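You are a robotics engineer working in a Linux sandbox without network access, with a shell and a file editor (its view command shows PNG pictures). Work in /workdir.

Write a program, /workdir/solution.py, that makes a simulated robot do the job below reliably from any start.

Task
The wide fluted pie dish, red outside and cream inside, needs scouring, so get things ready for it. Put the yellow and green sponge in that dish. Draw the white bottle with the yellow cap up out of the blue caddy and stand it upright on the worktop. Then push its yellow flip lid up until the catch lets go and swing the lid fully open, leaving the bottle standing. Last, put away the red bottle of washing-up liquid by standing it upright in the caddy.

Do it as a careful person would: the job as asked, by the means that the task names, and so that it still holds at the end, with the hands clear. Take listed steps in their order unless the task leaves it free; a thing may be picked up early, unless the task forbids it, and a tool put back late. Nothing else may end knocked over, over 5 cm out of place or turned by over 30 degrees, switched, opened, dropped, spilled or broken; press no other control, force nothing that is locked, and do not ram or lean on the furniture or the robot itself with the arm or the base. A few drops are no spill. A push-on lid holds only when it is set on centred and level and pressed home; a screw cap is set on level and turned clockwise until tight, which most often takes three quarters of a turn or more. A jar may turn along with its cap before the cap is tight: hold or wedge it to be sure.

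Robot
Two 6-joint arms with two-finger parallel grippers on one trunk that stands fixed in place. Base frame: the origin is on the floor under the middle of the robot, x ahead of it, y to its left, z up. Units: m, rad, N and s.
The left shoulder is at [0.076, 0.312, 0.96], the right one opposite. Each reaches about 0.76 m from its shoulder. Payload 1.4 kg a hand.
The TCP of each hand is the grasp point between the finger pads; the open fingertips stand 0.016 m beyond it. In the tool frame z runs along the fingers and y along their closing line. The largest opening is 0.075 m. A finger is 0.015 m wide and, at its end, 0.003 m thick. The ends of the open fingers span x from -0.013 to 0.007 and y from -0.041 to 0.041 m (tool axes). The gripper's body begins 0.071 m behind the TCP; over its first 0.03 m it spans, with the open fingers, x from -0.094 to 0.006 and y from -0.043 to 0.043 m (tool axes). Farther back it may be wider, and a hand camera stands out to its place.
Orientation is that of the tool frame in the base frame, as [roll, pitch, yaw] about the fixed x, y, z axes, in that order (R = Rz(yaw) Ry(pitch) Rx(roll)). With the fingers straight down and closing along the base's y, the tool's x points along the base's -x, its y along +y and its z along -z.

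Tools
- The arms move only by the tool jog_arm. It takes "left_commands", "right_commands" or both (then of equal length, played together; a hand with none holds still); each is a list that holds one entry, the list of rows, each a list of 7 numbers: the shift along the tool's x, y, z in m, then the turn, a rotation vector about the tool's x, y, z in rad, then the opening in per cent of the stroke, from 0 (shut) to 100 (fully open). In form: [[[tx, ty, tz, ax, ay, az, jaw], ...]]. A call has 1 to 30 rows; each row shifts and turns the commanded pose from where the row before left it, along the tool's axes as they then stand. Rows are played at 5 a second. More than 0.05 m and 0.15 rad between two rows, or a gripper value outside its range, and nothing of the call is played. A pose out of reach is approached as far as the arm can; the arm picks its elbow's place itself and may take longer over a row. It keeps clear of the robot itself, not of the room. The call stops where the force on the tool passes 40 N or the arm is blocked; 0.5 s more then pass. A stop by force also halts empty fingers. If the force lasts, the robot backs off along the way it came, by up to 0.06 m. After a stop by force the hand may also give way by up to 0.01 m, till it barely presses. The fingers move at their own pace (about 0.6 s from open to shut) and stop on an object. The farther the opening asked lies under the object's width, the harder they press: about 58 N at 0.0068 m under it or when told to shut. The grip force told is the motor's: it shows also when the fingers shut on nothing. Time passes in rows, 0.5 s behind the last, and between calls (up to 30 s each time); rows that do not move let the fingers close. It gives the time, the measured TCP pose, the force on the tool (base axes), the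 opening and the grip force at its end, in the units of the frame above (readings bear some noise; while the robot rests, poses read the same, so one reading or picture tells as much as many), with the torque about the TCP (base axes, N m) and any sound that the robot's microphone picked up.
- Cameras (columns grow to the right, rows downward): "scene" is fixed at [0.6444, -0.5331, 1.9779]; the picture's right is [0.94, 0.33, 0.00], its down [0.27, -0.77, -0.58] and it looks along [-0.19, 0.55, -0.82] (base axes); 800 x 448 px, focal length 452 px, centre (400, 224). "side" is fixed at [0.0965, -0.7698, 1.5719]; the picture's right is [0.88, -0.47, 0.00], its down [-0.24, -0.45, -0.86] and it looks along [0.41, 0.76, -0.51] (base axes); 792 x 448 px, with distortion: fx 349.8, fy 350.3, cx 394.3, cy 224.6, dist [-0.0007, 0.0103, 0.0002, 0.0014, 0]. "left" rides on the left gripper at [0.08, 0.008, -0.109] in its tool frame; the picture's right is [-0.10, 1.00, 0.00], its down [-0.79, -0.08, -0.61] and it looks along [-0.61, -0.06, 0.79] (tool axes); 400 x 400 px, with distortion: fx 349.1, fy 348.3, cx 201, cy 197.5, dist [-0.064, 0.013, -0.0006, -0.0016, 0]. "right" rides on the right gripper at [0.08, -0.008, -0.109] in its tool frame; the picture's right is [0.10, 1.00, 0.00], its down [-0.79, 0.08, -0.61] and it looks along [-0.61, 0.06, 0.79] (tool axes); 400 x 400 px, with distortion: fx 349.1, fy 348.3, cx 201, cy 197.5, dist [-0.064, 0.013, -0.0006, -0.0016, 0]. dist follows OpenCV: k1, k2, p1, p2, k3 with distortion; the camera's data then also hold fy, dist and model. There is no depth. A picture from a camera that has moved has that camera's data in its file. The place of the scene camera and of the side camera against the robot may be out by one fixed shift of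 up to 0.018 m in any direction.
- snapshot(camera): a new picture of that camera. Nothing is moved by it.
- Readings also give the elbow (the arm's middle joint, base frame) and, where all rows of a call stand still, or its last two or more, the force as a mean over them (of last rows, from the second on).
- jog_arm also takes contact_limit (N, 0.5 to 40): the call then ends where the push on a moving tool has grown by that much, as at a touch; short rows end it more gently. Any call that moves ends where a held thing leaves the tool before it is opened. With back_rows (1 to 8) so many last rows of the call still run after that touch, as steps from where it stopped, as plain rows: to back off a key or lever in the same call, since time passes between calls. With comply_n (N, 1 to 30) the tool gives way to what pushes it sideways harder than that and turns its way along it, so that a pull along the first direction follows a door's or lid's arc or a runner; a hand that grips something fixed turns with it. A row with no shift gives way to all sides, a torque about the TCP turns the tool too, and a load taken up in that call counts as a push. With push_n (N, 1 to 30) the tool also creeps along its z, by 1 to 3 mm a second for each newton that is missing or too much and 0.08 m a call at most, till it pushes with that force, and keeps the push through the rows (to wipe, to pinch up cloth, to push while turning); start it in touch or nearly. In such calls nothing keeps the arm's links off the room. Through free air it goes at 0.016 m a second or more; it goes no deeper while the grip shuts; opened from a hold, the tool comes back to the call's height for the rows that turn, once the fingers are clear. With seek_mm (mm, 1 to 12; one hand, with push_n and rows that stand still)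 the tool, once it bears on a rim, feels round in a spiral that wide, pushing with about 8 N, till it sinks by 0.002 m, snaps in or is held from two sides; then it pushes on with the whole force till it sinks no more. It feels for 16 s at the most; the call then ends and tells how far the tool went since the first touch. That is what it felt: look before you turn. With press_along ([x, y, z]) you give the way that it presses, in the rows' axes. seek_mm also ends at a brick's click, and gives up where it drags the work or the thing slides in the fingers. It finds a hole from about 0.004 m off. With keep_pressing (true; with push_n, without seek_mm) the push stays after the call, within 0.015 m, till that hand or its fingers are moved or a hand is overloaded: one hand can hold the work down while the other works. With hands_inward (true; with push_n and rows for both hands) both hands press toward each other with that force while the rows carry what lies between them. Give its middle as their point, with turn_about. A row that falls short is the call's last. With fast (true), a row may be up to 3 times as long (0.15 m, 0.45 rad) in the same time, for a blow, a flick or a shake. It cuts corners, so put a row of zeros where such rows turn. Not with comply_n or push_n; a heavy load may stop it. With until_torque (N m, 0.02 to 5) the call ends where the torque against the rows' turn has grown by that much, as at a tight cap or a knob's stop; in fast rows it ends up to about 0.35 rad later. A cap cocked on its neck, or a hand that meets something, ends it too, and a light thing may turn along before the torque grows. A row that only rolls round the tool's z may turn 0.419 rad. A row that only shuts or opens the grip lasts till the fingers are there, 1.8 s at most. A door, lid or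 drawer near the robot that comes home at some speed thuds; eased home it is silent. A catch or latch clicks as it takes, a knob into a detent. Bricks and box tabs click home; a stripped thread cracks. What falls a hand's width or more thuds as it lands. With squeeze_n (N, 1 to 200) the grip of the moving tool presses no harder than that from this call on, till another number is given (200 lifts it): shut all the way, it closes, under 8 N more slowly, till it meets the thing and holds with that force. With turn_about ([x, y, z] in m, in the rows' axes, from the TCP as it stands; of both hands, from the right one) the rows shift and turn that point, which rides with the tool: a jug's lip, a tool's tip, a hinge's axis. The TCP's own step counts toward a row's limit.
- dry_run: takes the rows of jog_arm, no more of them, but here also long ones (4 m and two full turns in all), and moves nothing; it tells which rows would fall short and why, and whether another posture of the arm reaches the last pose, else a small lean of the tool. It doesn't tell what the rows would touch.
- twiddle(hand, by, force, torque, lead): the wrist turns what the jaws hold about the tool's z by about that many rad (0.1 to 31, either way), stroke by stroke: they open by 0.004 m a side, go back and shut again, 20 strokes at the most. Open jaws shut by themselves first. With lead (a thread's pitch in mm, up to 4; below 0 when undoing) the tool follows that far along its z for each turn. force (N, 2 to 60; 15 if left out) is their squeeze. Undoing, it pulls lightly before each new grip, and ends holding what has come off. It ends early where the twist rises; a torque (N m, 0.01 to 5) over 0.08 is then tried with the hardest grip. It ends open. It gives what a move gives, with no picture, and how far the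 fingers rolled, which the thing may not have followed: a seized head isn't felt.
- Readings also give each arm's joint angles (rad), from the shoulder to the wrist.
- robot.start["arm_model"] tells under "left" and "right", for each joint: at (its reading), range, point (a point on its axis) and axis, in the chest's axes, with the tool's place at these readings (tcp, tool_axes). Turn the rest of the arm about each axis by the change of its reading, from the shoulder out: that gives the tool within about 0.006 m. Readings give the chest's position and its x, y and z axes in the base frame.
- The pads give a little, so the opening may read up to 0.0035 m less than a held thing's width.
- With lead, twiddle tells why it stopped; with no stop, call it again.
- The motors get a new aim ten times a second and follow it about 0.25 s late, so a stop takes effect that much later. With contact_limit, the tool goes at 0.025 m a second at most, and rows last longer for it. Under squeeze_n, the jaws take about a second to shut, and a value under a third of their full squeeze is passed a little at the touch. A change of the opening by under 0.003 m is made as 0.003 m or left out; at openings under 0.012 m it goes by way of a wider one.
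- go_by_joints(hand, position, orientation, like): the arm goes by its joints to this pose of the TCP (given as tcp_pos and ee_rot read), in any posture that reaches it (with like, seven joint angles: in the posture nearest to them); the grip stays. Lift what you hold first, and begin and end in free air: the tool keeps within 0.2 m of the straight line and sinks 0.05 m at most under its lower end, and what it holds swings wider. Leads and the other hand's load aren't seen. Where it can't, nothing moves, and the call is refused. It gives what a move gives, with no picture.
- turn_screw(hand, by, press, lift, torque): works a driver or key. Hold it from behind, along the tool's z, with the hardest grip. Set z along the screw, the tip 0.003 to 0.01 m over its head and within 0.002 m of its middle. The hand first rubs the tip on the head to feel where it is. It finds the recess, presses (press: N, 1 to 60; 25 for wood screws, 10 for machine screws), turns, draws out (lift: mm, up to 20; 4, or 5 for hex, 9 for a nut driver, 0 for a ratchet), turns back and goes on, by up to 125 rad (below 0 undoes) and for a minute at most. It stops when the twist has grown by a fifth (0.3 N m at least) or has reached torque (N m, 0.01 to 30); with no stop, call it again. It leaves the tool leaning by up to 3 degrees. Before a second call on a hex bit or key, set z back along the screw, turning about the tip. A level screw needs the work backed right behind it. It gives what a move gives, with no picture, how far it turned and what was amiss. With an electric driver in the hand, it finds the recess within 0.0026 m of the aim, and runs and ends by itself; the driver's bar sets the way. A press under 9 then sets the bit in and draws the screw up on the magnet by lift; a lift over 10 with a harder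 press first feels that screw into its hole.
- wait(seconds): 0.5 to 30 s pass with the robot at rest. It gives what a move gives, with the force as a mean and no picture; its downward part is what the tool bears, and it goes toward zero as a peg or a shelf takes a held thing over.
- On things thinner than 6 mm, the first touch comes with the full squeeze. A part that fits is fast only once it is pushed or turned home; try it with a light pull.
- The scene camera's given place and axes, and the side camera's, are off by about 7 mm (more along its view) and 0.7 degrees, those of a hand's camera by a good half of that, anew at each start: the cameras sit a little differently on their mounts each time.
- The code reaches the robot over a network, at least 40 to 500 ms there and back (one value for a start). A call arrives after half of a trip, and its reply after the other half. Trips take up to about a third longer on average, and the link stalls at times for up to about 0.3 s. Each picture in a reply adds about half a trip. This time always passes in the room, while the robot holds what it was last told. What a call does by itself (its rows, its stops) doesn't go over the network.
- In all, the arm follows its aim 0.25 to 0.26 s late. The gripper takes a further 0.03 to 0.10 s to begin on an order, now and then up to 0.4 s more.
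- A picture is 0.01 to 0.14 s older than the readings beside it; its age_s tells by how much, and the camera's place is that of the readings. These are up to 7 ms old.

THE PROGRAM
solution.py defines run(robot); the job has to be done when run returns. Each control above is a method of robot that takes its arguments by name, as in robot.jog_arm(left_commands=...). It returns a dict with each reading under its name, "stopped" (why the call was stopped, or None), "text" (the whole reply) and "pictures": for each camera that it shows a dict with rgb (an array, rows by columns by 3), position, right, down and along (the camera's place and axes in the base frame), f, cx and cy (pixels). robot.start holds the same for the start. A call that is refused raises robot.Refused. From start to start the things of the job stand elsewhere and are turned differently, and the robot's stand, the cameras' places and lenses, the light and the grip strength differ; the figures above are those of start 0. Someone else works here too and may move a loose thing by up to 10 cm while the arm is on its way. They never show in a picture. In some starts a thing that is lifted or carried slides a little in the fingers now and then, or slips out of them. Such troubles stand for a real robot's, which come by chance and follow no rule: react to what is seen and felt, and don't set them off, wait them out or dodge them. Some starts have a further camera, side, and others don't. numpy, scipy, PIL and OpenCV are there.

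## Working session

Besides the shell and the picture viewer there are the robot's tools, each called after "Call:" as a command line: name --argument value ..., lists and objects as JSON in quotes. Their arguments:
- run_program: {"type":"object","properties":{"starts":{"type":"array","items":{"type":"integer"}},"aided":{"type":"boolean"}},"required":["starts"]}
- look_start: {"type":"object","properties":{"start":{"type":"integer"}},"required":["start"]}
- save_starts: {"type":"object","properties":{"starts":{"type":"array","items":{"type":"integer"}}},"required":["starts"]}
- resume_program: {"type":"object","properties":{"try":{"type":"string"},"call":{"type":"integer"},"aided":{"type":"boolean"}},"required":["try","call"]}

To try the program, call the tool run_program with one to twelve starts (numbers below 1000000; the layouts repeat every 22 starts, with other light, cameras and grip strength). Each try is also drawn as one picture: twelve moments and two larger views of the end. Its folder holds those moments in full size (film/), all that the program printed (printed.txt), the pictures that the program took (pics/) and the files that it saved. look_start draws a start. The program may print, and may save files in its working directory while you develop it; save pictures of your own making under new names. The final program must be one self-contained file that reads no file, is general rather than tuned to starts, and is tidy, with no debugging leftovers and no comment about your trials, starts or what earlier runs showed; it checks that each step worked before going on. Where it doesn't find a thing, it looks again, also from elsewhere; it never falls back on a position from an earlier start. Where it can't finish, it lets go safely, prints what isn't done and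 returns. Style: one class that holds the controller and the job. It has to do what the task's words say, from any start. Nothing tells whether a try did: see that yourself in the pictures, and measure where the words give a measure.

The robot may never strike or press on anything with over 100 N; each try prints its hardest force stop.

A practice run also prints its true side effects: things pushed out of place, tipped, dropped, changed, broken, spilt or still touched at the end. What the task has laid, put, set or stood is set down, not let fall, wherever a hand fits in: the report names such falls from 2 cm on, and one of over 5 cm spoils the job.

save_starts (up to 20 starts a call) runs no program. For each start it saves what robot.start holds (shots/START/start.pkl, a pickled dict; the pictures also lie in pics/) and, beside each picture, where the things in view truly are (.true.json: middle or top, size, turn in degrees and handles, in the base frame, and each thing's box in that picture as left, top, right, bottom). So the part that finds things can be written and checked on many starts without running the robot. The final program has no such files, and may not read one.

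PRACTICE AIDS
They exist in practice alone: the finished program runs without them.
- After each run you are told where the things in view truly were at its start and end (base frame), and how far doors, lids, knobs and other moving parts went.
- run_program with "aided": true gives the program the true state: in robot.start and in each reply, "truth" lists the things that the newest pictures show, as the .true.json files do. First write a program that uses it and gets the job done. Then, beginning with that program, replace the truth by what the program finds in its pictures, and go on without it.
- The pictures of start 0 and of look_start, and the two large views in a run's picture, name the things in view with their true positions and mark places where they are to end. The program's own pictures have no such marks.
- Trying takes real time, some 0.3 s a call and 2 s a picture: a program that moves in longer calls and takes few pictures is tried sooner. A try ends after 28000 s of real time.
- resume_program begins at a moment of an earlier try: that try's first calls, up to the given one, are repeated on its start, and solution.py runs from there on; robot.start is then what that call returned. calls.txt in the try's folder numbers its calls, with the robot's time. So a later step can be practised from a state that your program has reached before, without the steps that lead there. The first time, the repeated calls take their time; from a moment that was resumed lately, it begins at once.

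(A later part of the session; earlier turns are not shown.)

Call:
run_program --starts '[170,171,172,173,174,175,176,177,178,179,180]'

```text
start 170: the program ran to its end; ended at 264 s after 133 calls; force stops 0; side effects: none; picture: runs/067_start170/film.png
truly, at the start (base frame, m): sponge middle [0.441, -0.124, 0.939]; pie dish middle [0.665, -0.251, 0.945], turned 7.0 degrees; cream cleaner middle [0.508, 0.05, 1.03], turned -90.0 degrees; main worktop top [0.74, -0.26, 0.923], turned -90.0 degrees; cream cleaner flip lid middle [0.508, 0.05, 1.137], turned to -0.0 degrees (shut 0.0, open 150.0); washing-up liquid middle [0.48, -0.261, 1.035], turned -78.0 degrees; carry caddy middle [0.567, 0.14, 1.028], turned -90.0 degrees; cutlery drawer middle [0.575, 0.299, 0.718], slid to 0.0 (shut 0.0, open 0.42); grey-blue bowl middle [0.517, -0.65, 0.965], turned -90.0 degrees; left crockery cupboard door middle [0.409, -0.276, 0.462], turned to 0.0 degrees (shut 0.0, open 100.0)
truly, at the end (base frame, m): sponge middle [0.674, -0.241, 0.946]; pie dish middle [0.665, -0.251, 0.945], turned 7.0 degrees; cream cleaner middle [0.427, -0.133, 1.026], turned -52.0 degrees; main worktop top [0.74, -0.26, 0.923], turned -90.0 degrees; cream cleaner flip lid middle [0.459, -0.109, 1.137], turned to 150.0 degrees (shut 0.0, open 150.0); washing-up liquid middle [0.482, 0.121, 1.039], turned -87.0 degrees; carry caddy middle [0.567, 0.14, 1.028], turned -90.0 degrees
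truly, parts that move: cream cleaner flip lid turns from 0 (shut) to 150 (open) degrees: -0 at the start, -0 to 150 on the way, 150 at the end; cutlery drawer slides from 0 (shut) to 420 (open) mm: 0 at the start, 0 to 0 on the way, 0 at the end; left crockery cupboard door turns from 0 (shut) to 100 (open) degrees: 0 at the start, 0 to 0 on the way, 0 at the end; front lid clip turns from 0 (shut) to 90 (open) degrees: 0 at the start, 0 to 0 on the way, 0 at the end; right lid clip turns from 0 (shut) to 90 (open) degrees: 0 at the start, 0 to 0 on the way, 0 at the end; left lid clip turns from 0 (shut) to 90 (open) degrees: 0 at the start, 0 to 0 on the way, 0 at the end; back lid clip turns from 0 (shut) to 90 (open) degrees: 0 at the start, 0 to 0 on the way, 0 at the end
Next: put the sponge in the dish
Next: stand the white bottle on the worktop
Next: open the flip lid
Next: stand the red bottle in the caddy
The job is done.

start 171: the program ran to its end; ended at 340 s after 149 calls; force stops 0; side effects: none; picture: runs/067_start171/film.png
truly, at the start (base frame, m): sponge middle [0.443, -0.072, 0.939]; pie dish middle [0.672, -0.285, 0.945], turned -82.0 degrees; cream cleaner middle [0.493, 0.1, 1.03], turned -90.0 degrees; main worktop top [0.74, -0.21, 0.923], turned -90.0 degrees; cream cleaner flip lid middle [0.493, 0.1, 1.137], turned to -0.0 degrees (shut 0.0, open 150.0); washing-up liquid middle [0.449, -0.294, 1.035], turned -122.0 degrees; carry caddy middle [0.552, 0.19, 1.028], turned -90.0 degrees; cutlery drawer middle [0.575, 0.349, 0.718], slid to 0.0 (shut 0.0, open 0.42); grey-blue bowl middle [0.502, -0.6, 0.965], turned -90.0 degrees; left crockery cupboard door middle [0.409, -0.226, 0.462], turned to 0.0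 degrees (shut 0.0, open 100.0)
truly, at the end (base frame, m): sponge middle [0.665, -0.282, 0.946]; pie dish middle [0.672, -0.285, 0.945], turned -82.0 degrees; cream cleaner middle [0.431, -0.109, 1.026], turned -45.0 degrees; main worktop top [0.74, -0.21, 0.923], turned -90.0 degrees; cream cleaner flip lid middle [0.459, -0.081, 1.137], turned to 150.0 degrees (shut 0.0, open 150.0); washing-up liquid middle [0.482, 0.148, 1.039], turned -108.0 degrees; carry caddy middle [0.552, 0.19, 1.028], turned -90.0 degrees; grey-blue bowl middle [0.502, -0.6, 0.965], turned -90.0 degrees
truly, parts that move: cream cleaner flip lid turns from 0 (shut) to 150 (open) degrees: -0 at the start, -0 to 150 on the way, 150 at the end; cutlery drawer slides from 0 (shut) to 420 (open) mm: 0 at the start, 0 to 0 on the way, 0 at the end; left crockery cupboard door turns from 0 (shut) to 100 (open) degrees: 0 at the start, 0 to 0 on the way, 0 at the end; front lid clip turns from 0 (shut) to 90 (open) degrees: 0 at the start, 0 to 0 on the way, 0 at the end; right lid clip turns from 0 (shut) to 90 (open) degrees: 0 at the start, 0 to 0 on the way, 0 at the end; left lid clip turns from 0 (shut) to 90 (open) degrees: 0 at the start, 0 to 0 on the way, 0 at the end; back lid clip turns from 0 (shut) to 90 (open) degrees: 0 at the start, 0 to 0 on the way, 0 at the end
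Next: put the sponge in the dish
Next: stand the white bottle on the worktop
Trouble: the right arm stopped: stopped (right hand): the held thing left the tool; the commanded pose is now the measured one
Next: stand the white bottle on the worktop
Next: open the flip lid
Next: stand the red bottle in the caddy
The job is done.

start 172: the program ran to its end; ended at 436 s after 198 calls; force stops 0; side effects: none; picture: runs/067_start172/film.png
truly, at the start (base frame, m): sponge middle [0.421, -0.024, 0.939]; pie dish middle [0.682, -0.205, 0.945], turned 90.0 degrees; cream cleaner middle [0.541, 0.204, 1.03], turned -90.0 degrees; cream cleaner flip lid middle [0.541, 0.204, 1.137], turned to -0.0 degrees (shut 0.0, open 150.0); washing-up liquid middle [0.416, -0.158, 1.035], turned -121.0 degrees; carry caddy middle [0.6, 0.294, 1.028], turned -90.0 degrees; grey-blue bowl middle [0.55, -0.496, 0.965], turned -90.0 degrees; cutlery drawer middle [0.575, 0.499, 0.718], slid to 0.0 (shut 0.0, open 0.42)
truly, at the end (base frame, m): sponge middle [0.655, -0.206, 0.946]; pie dish middle [0.682, -0.205, 0.945], turned 90.0 degrees; cream cleaner middle [0.431, -0.118, 1.026], turned -83.0 degrees; cream cleaner flip lid middle [0.471, -0.113, 1.137], turned to 150.0 degrees (shut 0.0, open 150.0); washing-up liquid middle [0.542, 0.294, 1.039], turned -110.0 degrees; carry caddy middle [0.6, 0.294, 1.028], turned -90.0 degrees; grey-blue bowl middle [0.55, -0.496, 0.965], turned -90.0 degrees
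truly, parts that move: cream cleaner flip lid turns from 0 (shut) to 150 (open) degrees: -0 at the start, -0 to 150 on the way, 150 at the end; cutlery drawer slides from 0 (shut) to 420 (open) mm: 0 at the start, 0 to 0 on the way, 0 at the end; front lid clip turns from 0 (shut) to 90 (open) degrees: 0 at the start, 0 to 0 on the way, 0 at the end; right lid clip turns from 0 (shut) to 90 (open) degrees: 0 at the start, 0 to 0 on the way, 0 at the end; left lid clip turns from 0 (shut) to 90 (open) degrees: 0 at the start, 0 to 0 on the way, 0 at the end; kitchen scale tare button slides from 0 (shut) to 2 (open) mm: -0 at the start, -0 to -0 on the way, -0 at the end
Next: put the sponge in the dish
Trouble: the right arm stopped: stopped in row 1 (right hand): the held thing left the tool; the commanded pose is now the measured one
Next: put the sponge in the dish
Trouble: the right arm stopped: stopped in row 1 (right hand): the held thing left the tool; the commanded pose is now the measured one
Next: put the sponge in the dish
Next: put the sponge in the dish
Next: stand the white bottle on the worktop
Trouble: the left arm stopped: stopped (left hand): the held thing left the tool; the commanded pose is now the measured one
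Next: stand the white bottle on the worktop
Next: open the flip lid
Next: stand the red bottle in the caddy
The job is done.

start 173: the program ran to its end; ended at 331 s after 152 calls; force stops 0; side effects: none; picture: runs/067_start173/film.png
truly, at the start (base frame, m): sponge middle [0.453, -0.027, 0.939]; pie dish middle [0.644, -0.247, 0.945], turned 0.0 degrees; cream cleaner middle [0.478, 0.15, 1.03], turned -90.0 degrees; main worktop top [0.74, -0.16, 0.923], turned -90.0 degrees; cream cleaner flip lid middle [0.478, 0.15, 1.137], turned to -0.0 degrees (shut 0.0, open 150.0); washing-up liquid middle [0.467, -0.177, 1.035], turned -92.0 degrees; carry caddy middle [0.537, 0.24, 1.028], turned -90.0 degrees; grey-blue bowl middle [0.487, -0.55, 0.965], turned -90.0 degrees; kitchen scale tare button middle [0.626, -0.595, 0.942], slid to -0.0 (shut 0.0, open 0.002)
truly, at the end (base frame, m): sponge middle [0.629, -0.237, 0.946]; pie dish middle [0.644, -0.247, 0.945], turned 0.0 degrees; cream cleaner middle [0.441, -0.152, 1.026], turned -70.0 degrees; main worktop top [0.74, -0.16, 0.923], turned -90.0 degrees; cream cleaner flip lid middle [0.478, -0.138, 1.137], turned to 150.0 degrees (shut 0.0, open 150.0); washing-up liquid middle [0.467, 0.24, 1.039], turned -30.0 degrees; carry caddy middle [0.537, 0.24, 1.028], turned -90.0 degrees; grey-blue bowl middle [0.487, -0.55, 0.965], turned -90.0 degrees
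truly, parts that move: cream cleaner flip lid turns from 0 (shut) to 150 (open) degrees: -0 at the start, -0 to 150 on the way, 150 at the end; kitchen scale tare button slides from 0 (shut) to 2 (open) mm: -0 at the start, -0 to -0 on the way, -0 at the end; cutlery drawer slides from 0 (shut) to 420 (open) mm: 0 at the start, 0 to 0 on the way, 0 at the end; front lid clip turns from 0 (shut) to 90 (open) degrees: 0 at the start, 0 to 0 on the way, 0 at the end; left lid clip turns from 0 (shut) to 90 (open) degrees: 0 at the start, 0 to 0 on the way, 0 at the end; right lid clip turns from 0 (shut) to 90 (open) degrees: 0 at the start, 0 to 0 on the way, 0 at the end
Next: put the sponge in the dish
Next: put the sponge in the dish
Next: stand the white bottle on the worktop
Next: open the flip lid
Next: stand the red bottle in the caddy
The job is done.

start 174: the program ran to its end; ended at 270 s after 125 calls; force stops 0; side effects: none; picture: runs/067_start174/film.png
truly, at the start (base frame, m): sponge middle [0.427, 0.017, 0.939]; pie dish middle [0.709, -0.003, 0.945], turned 84.0 degrees; cream cleaner middle [0.475, 0.25, 1.03], turned -90.0 degrees; main worktop top [0.74, -0.06, 0.923], turned -90.0 degrees; cream cleaner flip lid middle [0.475, 0.25, 1.137], turned to -0.0 degrees (shut 0.0, open 150.0); washing-up liquid middle [0.43, -0.205, 1.035], turned -150.0 degrees; carry caddy middle [0.534, 0.34, 1.028], turned -90.0 degrees; grey-blue bowl middle [0.484, -0.45, 0.965], turned -90.0 degrees; kitchen scale middle [0.709, -0.44, 0.932], turned -90.0 degrees
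truly, at the end (base frame, m): sponge middle [0.691, -0.003, 0.946]; pie dish middle [0.709, -0.003, 0.945], turned 84.0 degrees; cream cleaner middle [0.442, 0.006, 1.026], turned -56.0 degrees; main worktop top [0.74, -0.06, 0.923], turned -90.0 degrees; cream cleaner flip lid middle [0.475, 0.028, 1.137], turned to 150.0 degrees (shut 0.0, open 150.0); washing-up liquid middle [0.469, 0.346, 1.039], turned -98.0 degrees; carry caddy middle [0.534, 0.34, 1.028], turned -90.0 degrees; grey-blue bowl middle [0.484, -0.45, 0.965], turned -90.0 degrees
truly, parts that move: cream cleaner flip lid turns from 0 (shut) to 150 (open) degrees: -0 at the start, -0 to 150 on the way, 150 at the end; cutlery drawer slides from 0 (shut) to 420 (open) mm: 0 at the start, 0 to 0 on the way, 0 at the end; front lid clip turns from 0 (shut) to 90 (open) degrees: 0 at the start, 0 to 0 on the way, 0 at the end; left lid clip turns from 0 (shut) to 90 (open) degrees: 0 at the start, 0 to 0 on the way, 0 at the end; right lid clip turns from 0 (shut) to 90 (open) degrees: 0 at the start, 0 to 0 on the way, 0 at the end; back lid clip turns from 0 (shut) to 90 (open) degrees: 0 at the start, 0 to 0 on the way, 0 at the end
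Next: put the sponge in the dish
Trouble: the left camera does not show the sponge where it should be
Next: stand the white bottle on the worktop
Next: open the flip lid
Next: stand the red bottle in the caddy
The job is done.

start 175: the program ran to its end; ended at 342 s after 137 calls; force stops 0; side effects: none; picture: runs/067_start175/film.png
truly, at the start (base frame, m): sponge middle [0.41, -0.056, 0.939]; pie dish middle [0.653, -0.323, 0.945], turned 85.0 degrees; cream cleaner middle [0.541, 0.094, 1.03], turned -90.0 degrees; main worktop top [0.74, -0.26, 0.923], turned -90.0 degrees; cream cleaner flip lid middle [0.541, 0.094, 1.137], turned to -0.0 degrees (shut 0.0, open 150.0); washing-up liquid middle [0.46, -0.254, 1.035], turned 61.0 degrees; carry caddy middle [0.6, 0.184, 1.028], turned -90.0 degrees; cutlery drawer middle [0.575, 0.299, 0.718], slid to 0.0 (shut 0.0, open 0.42); grey-blue bowl middle [0.55, -0.606, 0.965], turned -90.0 degrees; left crockery cupboard door middle [0.409, -0.276, 0.462], turned to 0.0 degrees (shut 0.0, open 100.0)
truly, at the end (base frame, m): sponge middle [0.639, -0.327, 0.946]; pie dish middle [0.653, -0.323, 0.945], turned 85.0 degrees; cream cleaner middle [0.445, -0.078, 1.026], turned -65.0 degrees; main worktop top [0.74, -0.26, 0.923], turned -90.0 degrees; cream cleaner flip lid middle [0.48, -0.061, 1.137], turned to 150.0 degrees (shut 0.0, open 150.0); washing-up liquid middle [0.517, 0.182, 1.039], turned 101.0 degrees; carry caddy middle [0.6, 0.184, 1.028], turned -90.0 degrees
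truly, parts that move: cream cleaner flip lid turns from 0 (shut) to 150 (open) degrees: -0 at the start, -0 to 150 on the way, 150 at the end; cutlery drawer slides from 0 (shut) to 420 (open) mm: 0 at the start, 0 to 0 on the way, 0 at the end; left crockery cupboard door turns from 0 (shut) to 100 (open) degrees: 0 at the start, 0 to 0 on the way, 0 at the end; front lid clip turns from 0 (shut) to 90 (open) degrees: 0 at the start, 0 to 0 on the way, 0 at the end; right lid clip turns from 0 (shut) to 90 (open) degrees: 0 at the start, 0 to 0 on the way, 0 at the end; left lid clip turns from 0 (shut) to 90 (open) degrees: 0 at the start, 0 to 0 on the way, 0 at the end; back lid clip turns from 0 (shut) to 90 (open) degrees: 0 at the start, 0 to 0 on the way, 0 at the end
Next: put the sponge in the dish
Next: stand the white bottle on the worktop
Next: open the flip lid
Next: stand the red bottle in the caddy
Trouble: the left arm stopped: stopped (left hand): the held thing left the tool; the commanded pose is now the measured one
Next: stand the red bottle in the caddy
The job is done.

start 176: the program ran to its end; ended at 273 s after 117 calls; force stops 0; side effects: none; picture: runs/067_start176/film.png
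truly, at the start (base frame, m): sponge middle [0.463, -0.034, 0.939]; pie dish middle [0.662, -0.099, 0.945], turned -92.0 degrees; cream cleaner middle [0.502, 0.15, 1.03], turned -90.0 degrees; main worktop top [0.74, -0.16, 0.923], turned -90.0 degrees; cream cleaner flip lid middle [0.502, 0.15, 1.137], turned to -0.0 degrees (shut 0.0, open 150.0); washing-up liquid middle [0.459, -0.249, 1.035], turned -48.0 degrees; carry caddy middle [0.561, 0.24, 1.028], turned -90.0 degrees; grey-blue bowl middle [0.511, -0.55, 0.965], turned -90.0 degrees
truly, at the end (base frame, m): sponge middle [0.661, -0.119, 0.946]; pie dish middle [0.662, -0.099, 0.945], turned -92.0 degrees; cream cleaner middle [0.435, -0.066, 1.026], turned -51.0 degrees; main worktop top [0.74, -0.16, 0.923], turned -90.0 degrees; cream cleaner flip lid middle [0.465, -0.041, 1.137], turned to 150.0 degrees (shut 0.0, open 150.0); washing-up liquid middle [0.494, 0.258, 1.039], turned -28.0 degrees; carry caddy middle [0.561, 0.24, 1.028], turned -90.0 degrees; grey-blue bowl middle [0.511, -0.55, 0.965], turned -90.0 degrees
truly, parts that move: cream cleaner flip lid turns from 0 (shut) to 150 (open) degrees: -0 at the start, -0 to 150 on the way, 150 at the end; cutlery drawer slides from 0 (shut) to 420 (open) mm: 0 at the start, 0 to 0 on the way, 0 at the end; front lid clip turns from 0 (shut) to 90 (open) degrees: 0 at the start, 0 to 0 on the way, 0 at the end; right lid clip turns from 0 (shut) to 90 (open) degrees: 0 at the start, 0 to 0 on the way, 0 at the end; left lid clip turns from 0 (shut) to 90 (open) degrees: 0 at the start, 0 to 0 on the way, 0 at the end; back lid clip turns from 0 (shut) to 90 (open) degrees: 0 at the start, 0 to 0 on the way, 0 at the end
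Next: put the sponge in the dish
Next: stand the white bottle on the worktop
Next: open the flip lid
Next: stand the red bottle in the caddy
The job is done.

start 177: the program ran to its end; ended at 356 s after 145 calls; force stops 0; side effects: none; picture: runs/067_start177/film.png
truly, at the start (base frame, m): sponge middle [0.412, -0.03, 0.939]; pie dish middle [0.653, -0.165, 0.945], turned -88.0 degrees; cream cleaner middle [0.541, 0.198, 1.03], turned -90.0 degrees; main worktop top [0.74, -0.06, 0.923], turned -90.0 degrees; cream cleaner flip lid middle [0.541, 0.198, 1.137], turned to -0.0 degrees (shut 0.0, open 150.0); washing-up liquid middle [0.421, -0.188, 1.035], turned -99.0 degrees; carry caddy middle [0.6, 0.288, 1.028], turned -90.0 degrees; grey-blue bowl middle [0.55, -0.502, 0.965], turned -90.0 degrees; cutlery drawer middle [0.575, 0.499, 0.718], slid to 0.0 (shut 0.0, open 0.42)
truly, at the end (base frame, m): sponge middle [0.642, -0.165, 0.946]; pie dish middle [0.653, -0.165, 0.945], turned -88.0 degrees; cream cleaner middle [0.448, -0.107, 1.026], turned -77.0 degrees; main worktop top [0.74, -0.06, 0.923], turned -90.0 degrees; cream cleaner flip lid middle [0.486, -0.098, 1.137], turned to 150.0 degrees (shut 0.0, open 150.0); washing-up liquid middle [0.539, 0.29, 1.039], turned -101.0 degrees; carry caddy middle [0.6, 0.288, 1.028], turned -90.0 degrees; grey-blue bowl middle [0.55, -0.502, 0.965], turned -90.0 degrees
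truly, parts that move: cream cleaner flip lid turns from 0 (shut) to 150 (open) degrees: -0 at the start, -0 to 150 on the way, 150 at the end; cutlery drawer slides from 0 (shut) to 420 (open) mm: 0 at the start, 0 to 0 on the way, 0 at the end; front lid clip turns from 0 (shut) to 90 (open) degrees: 0 at the start, 0 to 0 on the way, 0 at the end; right lid clip turns from 0 (shut) to 90 (open) degrees: 0 at the start, 0 to 0 on the way, 0 at the end; kitchen scale tare button slides from 0 (shut) to 2 (open) mm: -0 at the start, -0 to -0 on the way, -0 at the end; left lid clip turns from 0 (shut) to 90 (open) degrees: 0 at the start, 0 to 0 on the way, 0 at the end
Next: put the sponge in the dish
Next: put the sponge in the dish
Next: stand the white bottle on the worktop
Next: open the flip lid
Next: stand the red bottle in the caddy
The job is done.

start 178: the program ran to its end; ended at 377 s after 153 calls; force stops 0; side effects: none; picture: runs/067_start178/film.png
truly, at the start (base frame, m): sponge middle [0.43, -0.088, 0.939]; pie dish middle [0.673, -0.19, 0.945], turned -123.0 degrees; cream cleaner middle [0.541, 0.098, 1.03], turned -90.0 degrees; main worktop top [0.74, -0.16, 0.923], turned -90.0 degrees; cream cleaner flip lid middle [0.541, 0.098, 1.137], turned to -0.0 degrees (shut 0.0, open 150.0); washing-up liquid middle [0.418, -0.248, 1.035], turned -22.0 degrees; carry caddy middle [0.6, 0.188, 1.028], turned -90.0 degrees; cutlery drawer middle [0.575, 0.399, 0.718], slid to 0.0 (shut 0.0, open 0.42); grey-blue bowl middle [0.55, -0.602, 0.965], turned -90.0 degrees
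truly, at the end (base frame, m): sponge middle [0.65, -0.179, 0.946]; pie dish middle [0.673, -0.19, 0.945], turned -123.0 degrees; cream cleaner middle [0.437, -0.094, 1.026], turned -64.0 degrees; main worktop top [0.74, -0.16, 0.923], turned -90.0 degrees; cream cleaner flip lid middle [0.472, -0.076, 1.137], turned to 150.0 degrees (shut 0.0, open 150.0); washing-up liquid middle [0.535, 0.116, 1.039], turned 25.0 degrees; carry caddy middle [0.6, 0.188, 1.028], turned -90.0 degrees
truly, parts that move: cream cleaner flip lid turns from 0 (shut) to 150 (open) degrees: -0 at the start, -0 to 150 on the way, 150 at the end; cutlery drawer slides from 0 (shut) to 420 (open) mm: 0 at the start, 0 to 0 on the way, 0 at the end; front lid clip turns from 0 (shut) to 90 (open) degrees: 0 at the start, 0 to 0 on the way, 0 at the end; right lid clip turns from 0 (shut) to 90 (open) degrees: 0 at the start, 0 to 0 on the way, 0 at the end; left lid clip turns from 0 (shut) to 90 (open) degrees: 0 at the start, 0 to 0 on the way, 0 at the end; back lid clip turns from 0 (shut) to 90 (open) degrees: 0 at the start, 0 to 0 on the way, 0 at the end
Next: put the sponge in the dish
Next: put the sponge in the dish
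Next: stand the white bottle on the worktop
Next: open the flip lid
Next: stand the red bottle in the caddy
The job is done.

start 179: the program ran to its end; ended at 348 s after 147 calls; force stops 0; side effects: none; picture: runs/067_start179/film.png
truly, at the start (base frame, m): sponge middle [0.437, -0.038, 0.939]; pie dish middle [0.704, -0.153, 0.945], turned -156.0 degrees; cream cleaner middle [0.541, 0.226, 1.03], turned -90.0 degrees; main worktop top [0.74, -0.06, 0.923], turned -90.0 degrees; cream cleaner flip lid middle [0.541, 0.226, 1.137], turned to -0.0 degrees (shut 0.0, open 150.0); washing-up liquid middle [0.405, -0.201, 1.035], turned 142.0 degrees; carry caddy middle [0.6, 0.316, 1.028], turned -90.0 degrees; grey-blue bowl middle [0.55, -0.474, 0.965], turned -90.0 degrees; cutlery drawer middle [0.575, 0.499, 0.718], slid to 0.0 (shut 0.0, open 0.42)
truly, at the end (base frame, m): sponge middle [0.697, -0.151, 0.946]; pie dish middle [0.704, -0.153, 0.945], turned -156.0 degrees; cream cleaner middle [0.432, -0.147, 1.026], turned -62.0 degrees; main worktop top [0.74, -0.06, 0.923], turned -90.0 degrees; cream cleaner flip lid middle [0.467, -0.129, 1.137], turned to 150.0 degrees (shut 0.0, open 150.0); washing-up liquid middle [0.541, 0.314, 1.039], turned -99.0 degrees; carry caddy middle [0.6, 0.316, 1.028], turned -90.0 degrees; grey-blue bowl middle [0.55, -0.474, 0.965], turned -90.0 degrees
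truly, parts that move: cream cleaner flip lid turns from 0 (shut) to 150 (open) degrees: -0 at the start, -0 to 150 on the way, 150 at the end; cutlery drawer slides from 0 (shut) to 420 (open) mm: 0 at the start, 0 to 0 on the way, 0 at the end; front lid clip turns from 0 (shut) to 90 (open) degrees: 0 at the start, 0 to 0 on the way, 0 at the end; right lid clip turns from 0 (shut) to 90 (open) degrees: 0 at the start, 0 to 0 on the way, 0 at the end; left lid clip turns from 0 (shut) to 90 (open) degrees: 0 at the start, 0 to 0 on the way, 0 at the end; back lid clip turns from 0 (shut) to 90 (open) degrees: 0 at the start, 0 to 0 on the way, 0 at the end
Next: put the sponge in the dish
Next: put the sponge in the dish
Next: stand the white bottle on the worktop
Next: open the flip lid
Next: stand the red bottle in the caddy
The job is done.

start 180: the program ran to its end; ended at 364 s after 159 calls; force stops 0; side effects: none; picture: runs/067_start180/film.png
truly, at the start (base frame, m): sponge middle [0.447, 0.02, 0.939]; pie dish middle [0.672, -0.093, 0.945], turned -162.0 degrees; cream cleaner middle [0.493, 0.2, 1.03], turned -90.0 degrees; main worktop top [0.74, -0.11, 0.923], turned -90.0 degrees; cream cleaner flip lid middle [0.493, 0.2, 1.137], turned to -0.0 degrees (shut 0.0, open 150.0); washing-up liquid middle [0.417, -0.193, 1.035], turned -167.0 degrees; carry caddy middle [0.552, 0.29, 1.028], turned -90.0 degrees; grey-blue bowl middle [0.502, -0.5, 0.965], turned -90.0 degrees
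truly, at the end (base frame, m): sponge middle [0.664, -0.086, 0.946]; pie dish middle [0.672, -0.093, 0.945], turned -162.0 degrees; cream cleaner middle [0.451, -0.083, 1.026], turned -74.0 degrees; main worktop top [0.74, -0.11, 0.923], turned -90.0 degrees; cream cleaner flip lid middle [0.489, -0.073, 1.137], turned to 150.0 degrees (shut 0.0, open 150.0); washing-up liquid middle [0.484, 0.311, 1.039], turned -157.0 degrees; carry caddy middle [0.552, 0.29, 1.028], turned -90.0 degrees; grey-blue bowl middle [0.502, -0.5, 0.965], turned -90.0 degrees
truly, parts that move: cream cleaner flip lid turns from 0 (shut) to 150 (open) degrees: -0 at the start, -0 to 150 on the way, 150 at the end; cutlery drawer slides from 0 (shut) to 420 (open) mm: 0 at the start, 0 to 0 on the way, 0 at the end; front lid clip turns from 0 (shut) to 90 (open) degrees: 0 at the start, 0 to 0 on the way, 0 at the end; left lid clip turns from 0 (shut) to 90 (open) degrees: 0 at the start, 0 to 0 on the way, 0 at the end; right lid clip turns from 0 (shut) to 90 (open) degrees: 0 at the start, 0 to 0 on the way, 0 at the end; back lid clip turns from 0 (shut) to 90 (open) degrees: 0 at the start, 0 to 0 on the way, 0 at the end
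Next: put the sponge in the dish
Next: put the sponge in the dish
Next: stand the white bottle on the worktop
Next: open the flip lid
Next: stand the red bottle in the caddy
The job is done.
```

View /workdir/runs/067_start172/film.png

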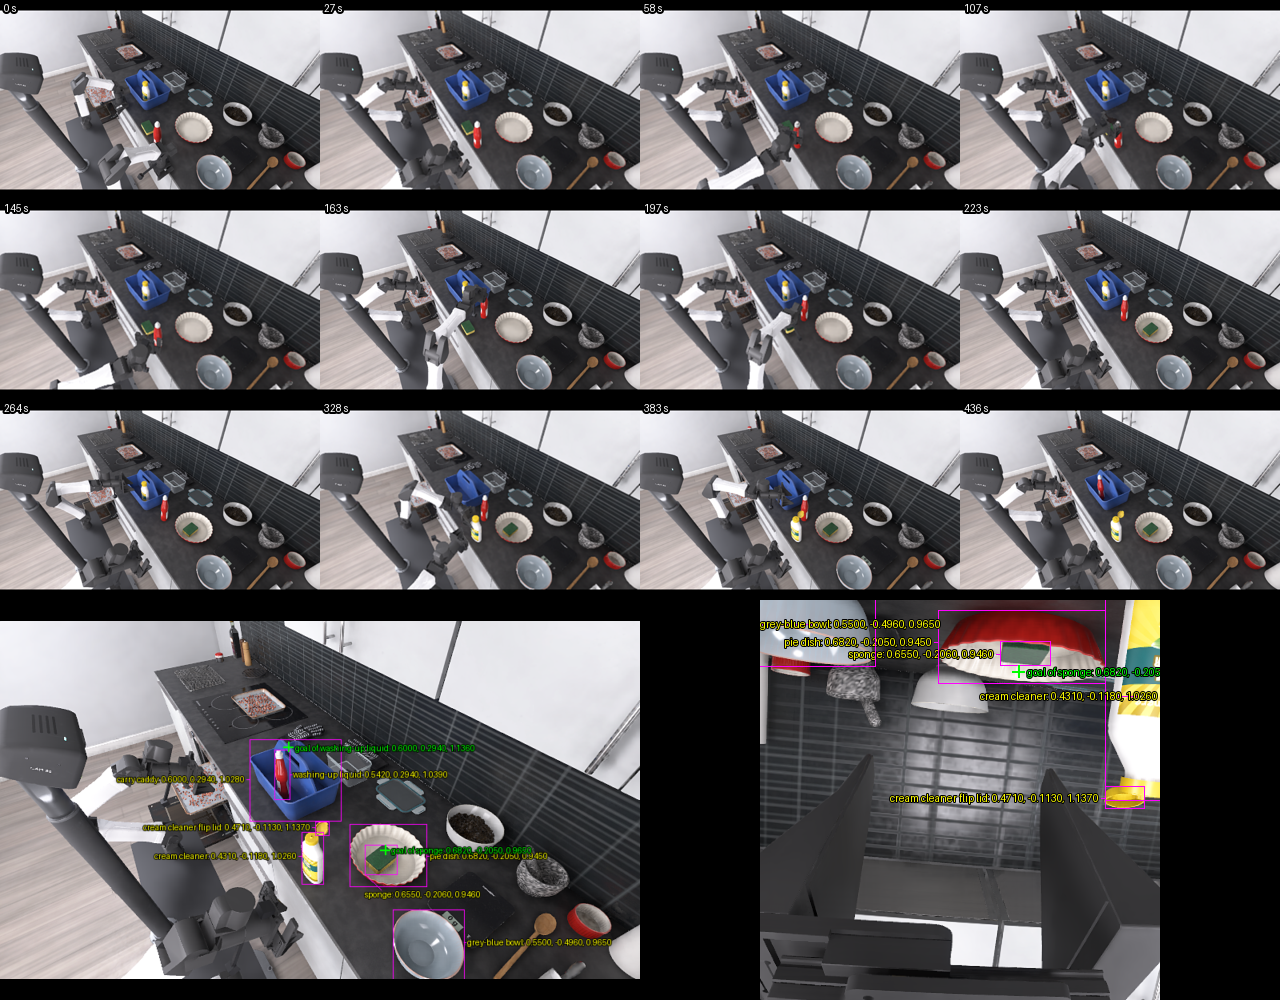

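```bash
cd /workdir && sed -n 420,860p solution.py
```

```text
        state = state + change
    return state, support


def contrast(view, shape, state):
    """How well the picture's edges, of whatever colour, run along the shape's silhouette."""
    spots, normals, _ = outline(view, shape, state)
    pixels = project(view, placed(state, spots))
    steps = [sample(plane, pixels + 2 * normals) - sample(plane, pixels - 2 * normals) for plane in cv2.split(view.rgb)]
    seen = sample(view.clear, pixels)
    return np.sqrt(np.linalg.norm(steps, axis=0)) @ seen / max(seen.sum(), 1)


def places(thing, guess, reach, heights):
    """States and shifts that together cover the worktop within reach of a guess."""
    cells = int(np.ceil(reach / 0.13))
    middles, steps = np.linspace(-reach, reach, 2 * cells + 1)[1::2], np.arange(-reach, reach, 0.007 * cells) / cells
    states = guess + mesh(middles, middles, [0], np.radians(thing.yaws), [0], [0])
    on_worktop = abs(states[:, 0] - EDGE - 0.27) < 0.27 + reach / cells
    return states[on_worktop] if on_worktop.any() else states, mesh(steps, steps, heights)


def find(view, thing, guess, reach):
    """State of a thing that the scene camera shows within reach of a guess, or None."""
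    score, state = search(view, thing.shape, *places(thing, guess, reach, [0]), thing.band)
    spread = [0.02, 0.02, 0, 0.3 if len(thing.yaws) > 1 else 0, 0, 0]
    state, support = fit(view, thing.shape, state, state, spread, (10, 10, 8) if thing.name == 'caddy' else (4, 3, 3))
    if support < 0.35 or score * support < 0.09:
        return None
    plain = in_sight(view, thing.shape, state) > 0.5 and coverage(view, thing.shape, state) > 0
    return state if plain or distance(state, guess) < 0.03 else None


def find_by_hand(view, thing, guess, reach):
    """The same for a hand's camera, whose place and aim are less sure, and which tells little of far things."""
    lift = np.r_[thing.height * UP, 0, 0, 0]
    states, shifts = places(thing, guess + lift, reach, np.linspace(-view.error, view.error, 5))
    _, state = search(view, raised(thing.shape, thing.height), states, shifts, 0.007)
    state, quality = locate(view, [thing.shape], thing.height, state - lift, [0], 0.05)
    plain = distance(state, view.position) < 0.6 and in_sight(view, thing.shape, state) > 0.35
    return np.r_[state[:4], 0, 0] if plain and quality > 0.3 else None


def area(view, state, points):
    """Mask of the pixels that a convex piece of a shape covers."""
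    mask = np.zeros(view.clear.shape, np.uint8)
    paint(view, mask, placed(state, points), 1)
    return mask


def coverage(view, shape, state):
    """How many pixels of a shape show its colours, less those that show no thing's colour at all."""
    bare = 1 - np.max([colour(view, name)[1] for name in ('red', 'blue', 'yellow', 'green', 'pale')], 0)
    votes = np.zeros_like(bare)
    for name, points in sorted(shape, key=lambda one: -np.linalg.norm(placed(state, one[1]).mean(0) - view.position)):
        votes = np.where(area(view, state, points), colour(view, name)[1] - bare, votes)
    return (votes * view.clear).sum()


def is_gone(view, shape, state):
    """Whether the picture mostly lacks the colour of a shape's first piece where that should show."""
    name, points = shape[0]
    return ((colour(view, name)[1] - 0.4) * area(view, state, points) * view.clear).sum() < 0


def in_sight(view, shape, state):
    """The share of a shape's silhouette that nothing is known to hide."""
    seen = sample(view.clear, project(view, placed(state, outline(view, shape, state)[0])))
    return seen.sum() / max(len(seen), 1)


def has_moved(view, thing, before, now):
    """Whether the picture speaks for a new state rather than the old one, even if that is partly hidden."""
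    if distance(before, now) < 2.2 * thing.band:
        return False
    old, new = (search(view, thing.shape, state[None], np.zeros((1, 3)), thing.band)[0] for state in (before, now))
    return (new > old + 0.4 * (1 - in_sight(view, thing.shape, before)) ** 2
            and contrast(view, thing.shape, now) > contrast(view, thing.shape, before))


def raised(shape, height):
    """The shape with its origin moved up to this height."""
    return [(name, points - height * UP) for name, points in shape]


def locate(view, shapes, height, guess, yaws, reach):
    """State of a thing that a hand's camera sees close by, within reach of a guess and in any of these shapes, and
    how well it fits. The hand's readings are some degrees off, so the thing seems to lean; the state is that of an
    upright thing with the same point at the given height, followed by that lean."""
    shapes = [raised(shape, height) for shape in shapes]
    guess = guess + np.r_[height * UP, 0, 0, 0]
    ray = unit(guess[:3] - view.position)
    view.glint = 1 + 2 * round(0.005 * view.focal[0] / np.linalg.norm(guess[:3] - view.position))
    across = unit(np.cross(ray, view.axes[0]))
    steps = np.arange(-reach, reach + 1e-6, 0.004)
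    layers = [mesh(steps, steps, [depth]) @ np.array([across, np.cross(ray, across), ray])
              for depth in np.linspace(-0.8, 0.8, 5) * reach]
    states = guess + np.outer(np.radians(yaws), np.eye(6)[3])
    _, state, shape = best((*search(view, shape, states, np.vstack(layers), 0.005), shape) for shape in shapes)
    prior, spread = np.r_[guess[:3], state[3:]], [reach / 2] * 3 + [0.3 if len(yaws) > 1 else 0.1, 0.06, 0.06]
    starts = [search(view, shape, prior[None], layer, 0.005) for layer in layers]
    fits = [(score, fit(view, shape, start, prior, spread)[0]) for score, start in starts]
    _, state, score = best((score * contrast(view, shape, state), state, score) for score, state in fits)
    leans = np.outer(np.arange(-9, 9.1, 0.5) * DEG, np.r_[0, 0, 0, 0, unit(ray[:2])])
    state = max(np.r_[state[:4], 0, 0] + leans, key=lambda state: contrast(view, shape, state))
    state, support = fit(view, shape, state, prior, spread, (4, 3, 3))
    return np.r_[state[:3] - height * UP, guess[3] + wrap(state[3] - guess[3], np.pi), state[4:]], score * support


def lid_angle(view, state):
    """How far the flip lid is open on the white bottle, for the state that locate has given."""
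    height, steps = THINGS['white bottle'].height, np.arange(-0.006, 0.0061, 0.002)
    states, shifts = state[None] + np.r_[height * UP, 0, 0, 0], mesh(steps, steps, steps)
    scores = [search(view, raised(white_bottle(angle)[:2], height), states, shifts, 0.002)[0] for angle in LID_ANGLES]
    return LID_ANGLES[np.argmax(scores)]


# ---------------------------------------------------------------- the arms

BASE = {'left': np.array([0.06, 0.3, 0.96]), 'right': np.array([0.06, -0.3, 0.96])}
OTHER = {'left': 'right', 'right': 'left'}
SHOULDER, UPPER, FORE, WRIST = 0.02, 0.264, np.hypot(0.245, 0.06), 0.074
CRANK = np.arctan2(0.06, 0.245)
WRIST_TO_TCP = np.array([0.044, 0.0, 0.166])
LOWEST = np.array([-2.0, -1.536, CRANK + 0.1, -1.536, -1.536, -2.06])
HIGHEST = np.array([2.0, 2.06, 3.05, 1.536, 1.536, 2.06])
STIFFNESS = np.array([80.0, 80.0, 80.0, 10.0, 10.0, 10.0])        # N m / rad
FRICTION = np.array([0.008, 0.014, 0.012, 0.007, 0.008, 0.006])   # rad that a moving joint trails its aim
STROKE = 0.075
DRIFT = np.array([0.025, 0.025, 0.035])                           # how far the readings' error varies with the posture
HEAVY = 3.9             # a load that bends the wrist so far that jog_arm, unlike go_by_joints, stops as if blocked

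# Corners of one open finger's tip, of that whole finger and of the palm, in the tool frame.
FINGERTIP = np.array([[0.0058, 0.0463, -0.014], [0.0055, 0.0428, 0.002], [0.005, 0.0402, 0.016],
                      [0.0042, 0.0378, 0.016], [-0.0065, 0.0376, 0.016], [-0.02, 0.0376, 0.001]])
FINGER = np.vstack([FINGERTIP, [[0.007, 0.066, -0.056], [0.007, 0.0376, -0.056], [-0.065, 0.0376, -0.04],
                                [-0.065, 0.06, -0.056]]])
PALM = mesh([-0.1, 0.007], [-0.07, 0.07], [-0.064, -0.07])
NAIL = (-0.0015, 0.0, 0.016)        # the end of the shut fingers
MIRROR = np.array([1, -1, 1])


def pointing(heading, pitch, roll=0.0):
    """Tool axes with the fingers along a heading and pitched down; at zero roll they close level, camera below."""
    heading, pitch, roll = np.broadcast_arrays(heading, pitch, roll)
    angles = np.stack([heading, pitch + np.pi / 2, roll], -1)
    return Rotation.from_euler('ZYZ', angles.reshape(-1, 3)).as_matrix().reshape(heading.shape + (3, 3))


def reaching(point, axes, spot):
    """The pose with these axes that puts a spot of the tool on a point."""
    return frame(point - axes @ np.asarray(spot, float), axes)


def backed(pose, way):
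    """The pose drawn back along the fingers."""
    return shifted(pose, -way * pose[..., :3, 2])


def facing(hand, out=0.2, height=0.15, pitch=30 * DEG, heading=0.0):
    """A pose in front of the worktop, facing it; by default the hand is parked, low enough to hide little."""
    return frame(BASE[hand] + out * level(heading) + height * UP, pointing(heading, pitch))


def forward(hand, joints):
    """The tool's pose, and a point on each joint's axis with its direction."""
    swing, lift, elbow, bend, side, roll = np.moveaxis(joints[..., None], -2, 0)
    out = level(swing[..., 0])
    across = np.cross(UP, out)
    shoulder = BASE[hand] + SHOULDER * out
    middle = shoulder + UPPER * (np.sin(lift) * out + np.cos(lift) * UP)
    slope = lift + elbow - CRANK
    cuff = middle + FORE * (np.sin(slope) * out + np.cos(slope) * UP)
    ahead = np.sin(lift + elbow + bend) * out + np.cos(lift + elbow + bend) * UP
    wrist = cuff + WRIST * ahead
    under = np.cross(across, ahead)
    z = np.cos(side) * ahead + np.sin(side) * across
    x = np.cos(roll) * under + np.sin(roll) * np.cross(z, under)
    axes = np.stack([x, np.cross(z, x), z], -1)
    return (frame(wrist + axes @ WRIST_TO_TCP, axes),
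            np.stack([BASE[hand] + 0 * out, shoulder, middle, cuff, wrist, wrist], -2),
            np.stack([UP + 0 * out, across, across, across, -under, z], -2))


def inverse(hand, pose):
    """Joint angles for a pose. Out of reach, the elbow comes out beyond its range, the more the farther."""
    x, z = pose[..., :3, 0], pose[..., :3, 2]
    wrist = pose[..., :3, 3] - pose[..., :3, :3] @ WRIST_TO_TCP - BASE[hand]
    swing = np.arctan2(wrist[..., 1], wrist[..., 0])
    out = level(swing)
    side = np.arcsin(np.clip((z * np.cross(UP, out)).sum(-1), -1, 1))
    pitch = np.arctan2(-z[..., 2], (z * out).sum(-1))
    under = -np.sin(pitch)[..., None] * out - np.cos(pitch)[..., None] * UP
    roll = np.arctan2((x * np.cross(z, under)).sum(-1), (x * under).sum(-1))
    far = (wrist * out).sum(-1) - SHOULDER - WRIST * np.cos(pitch)
    high = wrist[..., 2] + WRIST * np.sin(pitch)
    span = np.hypot(far, high)
    lift = np.arctan2(far, high) - np.arccos(np.clip((span ** 2 + UPPER ** 2 - FORE ** 2) / (2 * span * UPPER), -1, 1))
    elbow = CRANK + np.arccos(np.clip((span ** 2 - UPPER ** 2 - FORE ** 2) / (2 * UPPER * FORE), -1, 1))
    bend = pitch + np.pi / 2 - lift - elbow
    return np.stack([swing, lift, elbow - 5 * np.maximum(span - UPPER - FORE, 0), bend, side, roll], -1)


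def slack(joints):
    """How far the joints are from the nearest end of their ranges."""
    return np.minimum(joints - LOWEST, HIGHEST - joints).min(-1)


def spare_reach(joints):
    """How much farther the wrist would get with the elbow straight."""
    return (UPPER + FORE) * (1 - np.cos((joints[..., 2] - CRANK) / 2))


def yielding(hand, joints, force, spot=(0.0, 0.0, 0.0)):
    """How far each soft joint gives under a force that acts at a spot of the tool."""
    pose, points, axes = forward(hand, joints)
    lever = carried(pose, np.array([spot], float)) - points
    return (axes * np.cross(lever, np.asarray(force, float)[..., None, :])).sum(-1) / STIFFNESS


def rows_through(poses):
    """Rows for jog_arm that lead from each pose to the next: one each, or more where one would be too long."""
    for start, end in zip(poses, poses[1:]):
        way = max(np.linalg.norm((end - start)[:3, 3]) / 0.049, np.linalg.norm(turn_between(start, end)) / 0.148)
        for pose in straight(start, end, int(way) + 1):
            yield [*(pose - start)[:3, 3] @ start[:3, :3], *turn_between(start, pose)]
            start = pose


def corners_of(postures):
    """The few postures of a path between which the joints can move evenly, and not too far at a time."""
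    first = 0
    for last in range(1, len(postures)):
        chord, ways = postures[last] - postures[first], np.array(postures[first:last]) - postures[first]
        aside = ways - np.outer(ways @ chord, chord) / (chord @ chord + 1e-9)
        if abs(aside).max() > 0.015 or abs(chord).max() > 0.4:
            first = last - 1
            yield postures[first]
    yield postures[-1]


# ---------------------------------------------------------------- room to move

# Balls [x, y, z, radius] in the tool frame; a finger's are given for shut jaws.
FINGER_BALLS = np.array([[-0.001, 0.001, 0.010, 0.006], [-0.007, 0.002, -0.004, 0.011], [-0.005, 0.005, -0.024, 0.012],
                         [-0.03, 0.005, -0.024, 0.012], [-0.008, 0.013, -0.045, 0.015], [-0.05, 0.013, -0.045, 0.015]])
HAND_BALLS = np.vstack([mesh([-0.012, -0.05, -0.085], [-0.027, 0, 0.027], [-0.078], [0.02]),
                        mesh([-0.044], [0], [-0.11, -0.14, -0.17], [0.036]),
                        mesh([0, 0.025, 0.05], [0], [-0.123], [0.012]), [[0.081, 0, -0.118, 0.022]]])
FINGERS = 2 * len(FINGER_BALLS)

# Balls along the line from the elbow to the wrist and above it, in lengths of that line.
FOREARM_BALLS = np.vstack([mesh(np.linspace(0, 1, 6), [0]), [[0.15, 0.2], [0.35, 0.15], [0.55, 0.1]]])

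# The worktop and the robot's trunk, each as a state with a block like those of the things.
FURNITURE = [(np.array([EDGE + 1, 0, 0, 0]), [1, 2, 0.001, 0, 0, 0]), (np.zeros(4), [0.05, 0.05, 0.05, 1, 0, 0])]

# The berth that a travelling arm should give the things, the other arm, and its own limits.
BERTHS = np.array([0.04, 0.025, 0.012])


def arm_balls(hand, joints, opening):
    """Centres and radii of balls that cover the fingers, then the hand, the cranked forearm and the wrist's motor."""
    pose, points, axes = forward(hand, joints)
    finger = FINGER_BALLS + [0, opening / 2, 0, 0]
    balls = np.vstack([finger, finger * [*MIRROR, 1], HAND_BALLS])
    elbow, forearm = points[..., 2:3, :], points[..., 3:4, :] - points[..., 2:3, :]
    along, above = FOREARM_BALLS.T[..., None]
    rest = [elbow + along * forearm + above * np.cross(forearm, axes[..., 2:3, :]),
            points[..., 4:5, :] + 0.06 * axes[..., 4:5, :]]
    return (np.concatenate([carried(pose, balls[:, :3]), *rest], -2),
            np.r_[balls[:, 3], np.full(len(FOREARM_BALLS) + 1, 0.045)])


def room(centres, radii, blocks):
    """Least distance from the balls to the blocks; below zero inside one."""
    xs, ys, zs = np.ascontiguousarray(np.moveaxis(centres - TOP * UP, -1, 0), np.float32)
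    least = np.ones(xs.shape, np.float32)
    for state, (length, width, corner, height, wall, middle) in blocks:
        x, y, yaw = (state[..., i, None].astype(np.float32) for i in (0, 1, 3))
        u = abs((xs - x) * np.cos(yaw) + (ys - y) * np.sin(yaw)) - (length - corner)
        v = abs((ys - y) * np.cos(yaw) - (xs - x) * np.sin(yaw) - middle) - (width - corner)
        beside = corner_distance(u, v) - corner
        least = np.minimum(least, corner_distance(abs(beside) - wall / 2 if wall else beside, zs - height))
    return (least - radii).min(-1)


def solid(blocks):
    return [(state, [*block[:4], 0, block[5]]) for state, block in blocks]


def corner_distance(u, v):
    """Signed distance from the quadrant in which u and v are both negative."""
    return np.sqrt(np.maximum(u, 0) ** 2 + np.maximum(v, 0) ** 2) + np.minimum(np.maximum(u, v), 0)


def apart(first, second):
    """Least distance between two sets of balls."""
    a, a_radii, b, b_radii = (array.astype(np.float32) for array in (*first, *second))
    squares = (a * a).sum(-1)[..., :, None] + (b * b).sum(-1)[..., None, :] - 2 * a @ np.swapaxes(b, -1, -2)
    return (np.sqrt(np.maximum(squares, 0)) - a_radii[:, None] - b_radii).min((-1, -2))


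def crowding(margin):
    """Cost of a margin: 1 for none, falling off quickly with room to spare."""
    return np.exp(-np.maximum(margin, 0) / 0.012) + np.maximum(-margin, 0) / 0.003


# ---------------------------------------------------------------- grips; all of these take stacks of choices as well

def nearest(heading, line):
    """Of the two ways along a line, the heading that is nearer to the given one."""
    return heading - wrap(heading - line, np.pi)


def grip_on(thing, state, choice):
    """The tool's pose on a thing, for a choice of [heading, pitch, roll, way off its middle]."""
    heading, pitch, roll, off = choice.T
    if thing.name == 'sponge':
        heading = nearest(heading, state[..., 3])
    point = state[..., :3] + (thing.height + 0.02 * abs(roll))[..., None] * UP - off[..., None] * level(heading)
    return reaching(point, turn(roll[..., None] * level(heading)) @ pointing(heading, pitch), thing.spot)


def held_as(thing, state, choice):
    """The tool's pose in the frame of the thing it holds; the pads take out the roll as they shut."""
    return np.linalg.inv(frame_of(state)) @ grip_on(thing, state, choice * [1, 1, 0, 1])


def landing(name, site, origin, grip, choice):
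    """A held thing's poses over a site and on it, for a choice of [x, y, lean, way short, the hand's heading]."""
    x, y, lean, short, heading = choice.T
    yaw = origin[..., 3]
    foot = origin[..., :3] + x[..., None] * level(yaw) + y[..., None] * level(yaw + np.pi / 2) + SITES[site].floor * UP
    upright = turn((heading - np.arctan2(-grip[..., 0, 1], grip[..., 1, 1]))[..., None] * UP)
    tipped = turn(lean[..., None] * level(heading - np.pi / 2)) @ upright
    leaning = frame(foot + 0.045 * np.sin(lean)[..., None] * UP, tipped)
    hover = shifted(leaning, SITES[site].lift * UP - short[..., None] * level(heading))
    return hover, leaning if name == 'sponge' else frame(foot, upright)


def holding(state, choice):
    """The left hand's pose on the white bottle's body, for a choice within LID_CHOICES."""
    height, pitch, _ = choice.T
    return frame_of(state) @ reaching(height[..., None] * UP, pointing(0.0, pitch), (0, 0, 0.008))


def lid_dislike(choice):
    """A steep left hand, or a right one with little slant, lets the left hand hide the cap from the right camera."""
    _, pitch, slant = choice.T
    return (pitch / (15 * DEG)) ** 2 + (slant / (14 * DEG) - 1) ** 2


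def touching(state, choice, point, pitch=0.0):
    """The right hand's pose, flat on its side, with the end of its shut fingers at a point of the white bottle."""
    return frame_of(state) @ reaching(np.array(point), pointing(np.pi / 2 + choice.T[2], pitch, np.pi / 2), NAIL)


# ---------------------------------------------------------------- the controller and the job

class Job:
    """Things are kept where the scene camera sees them; each arm has an offset from there to its own readings."""

    def __init__(self, robot):
        self.robot = robot
        self.reading = dict(robot.start)
        self.random = np.random.default_rng(0)
        self.things = {}                # each thing's state
        self.tilts = dict.fromkeys(THINGS, 0)
        self.shown = {}                 # where the scene camera last showed each thing
        self.unsure = set(THINGS)       # things that have to be seen again before their place is relied on
        self.vain_searches = 0
        self.alarms = 0                 # how often in a row an approach has been given up because things had moved
        self.lid = 0.0                  # the flip lid's angle when it was last seen
        self.lid_pushes = self.lid_swings = 0
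        self.border = None              # y beyond which other things may stand on the worktop
        self.usual_offset = None
        self.legs = ()                  # the way that the held thing is to go
        self.arms = {}
        for hand in BASE:
            pose = self.pose(hand)
            self.arms[hand] = SimpleNamespace(
                aim=pose, goal=inverse(hand, pose), sense=np.zeros(6), jaw=100.0, force=np.zeros(3), spot=np.zeros(3),
                offset=np.zeros(3), lean=np.zeros(3), mount=np.zeros(6), holds=None, grip=None)
            self.forget(hand)

    # ---- readings

    def pose(self, hand):
        axes = Rotation.from_euler('xyz', self.reading[hand + '_ee_rot']).as_matrix()
        return frame(self.reading[hand + '_tcp_pos'], axes)

    def joints(self, hand):
        return inverse(hand, self.pose(hand))

    def gap(self, hand):
        return self.reading[hand + '_finger_gap']

    def grips(self, hand):
        """Whether the hand still has what it has picked up."""
        return self.arms[hand].holds is not None and self.gap(hand) > 0.012

    def target(self, hand):
        """The pose that the tool was last sent to."""
        return forward(hand, self.arms[hand].goal)[0]

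    def miss(self, hand):
        return (self.pose(hand) - self.target(hand))[:3, 3]

    # ---- moving

    def jog(self, hand, rows, **options):
        rows = [[*map(float, row), self.arms[hand].jaw] for row in rows]
        self.reading.update(self.robot.jog_arm(**{hand + '_commands': [rows]}, **options))
        self.check_stop(hand)

    def go(self, hand, pose):
        """Command a pose outright."""
        self.reading.update(self.robot.go_by_joints(
            hand=hand, position=pose[:3, 3].tolist(), like=self.reading[hand + '_joint angles'],
            orientation=Rotation.from_matrix(pose[:3, :3]).as_euler('xyz').tolist()))
        self.arms[hand].aim = pose

    def relax(self, hand):
        """Go on from the pose that the tool has, whatever it was told before."""
        self.arms[hand].goal, self.arms[hand].force = self.joints(hand), np.zeros(3)
        self.go(hand, self.pose(hand))

    def check_stop(self, hand):
        reason = 'a row fell short' if 'out of reach' in self.reading['text'] else self.reading['stopped']
        if reason:
            self.relax(hand)
            raise RuntimeError(f'the {hand} arm stopped: {reason}')

    def play(self, hand, goals, force=None):
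        """Lead the joints through the goals, aiming off for friction and for the force on the tool.

        Without a force the move is through free air, and where it ends teaches the arm's model."""
        arm, free = self.arms[hand], force is None
        force = -arm.model[12] * UP if free else force
        goals = np.atleast_2d(goals)
```

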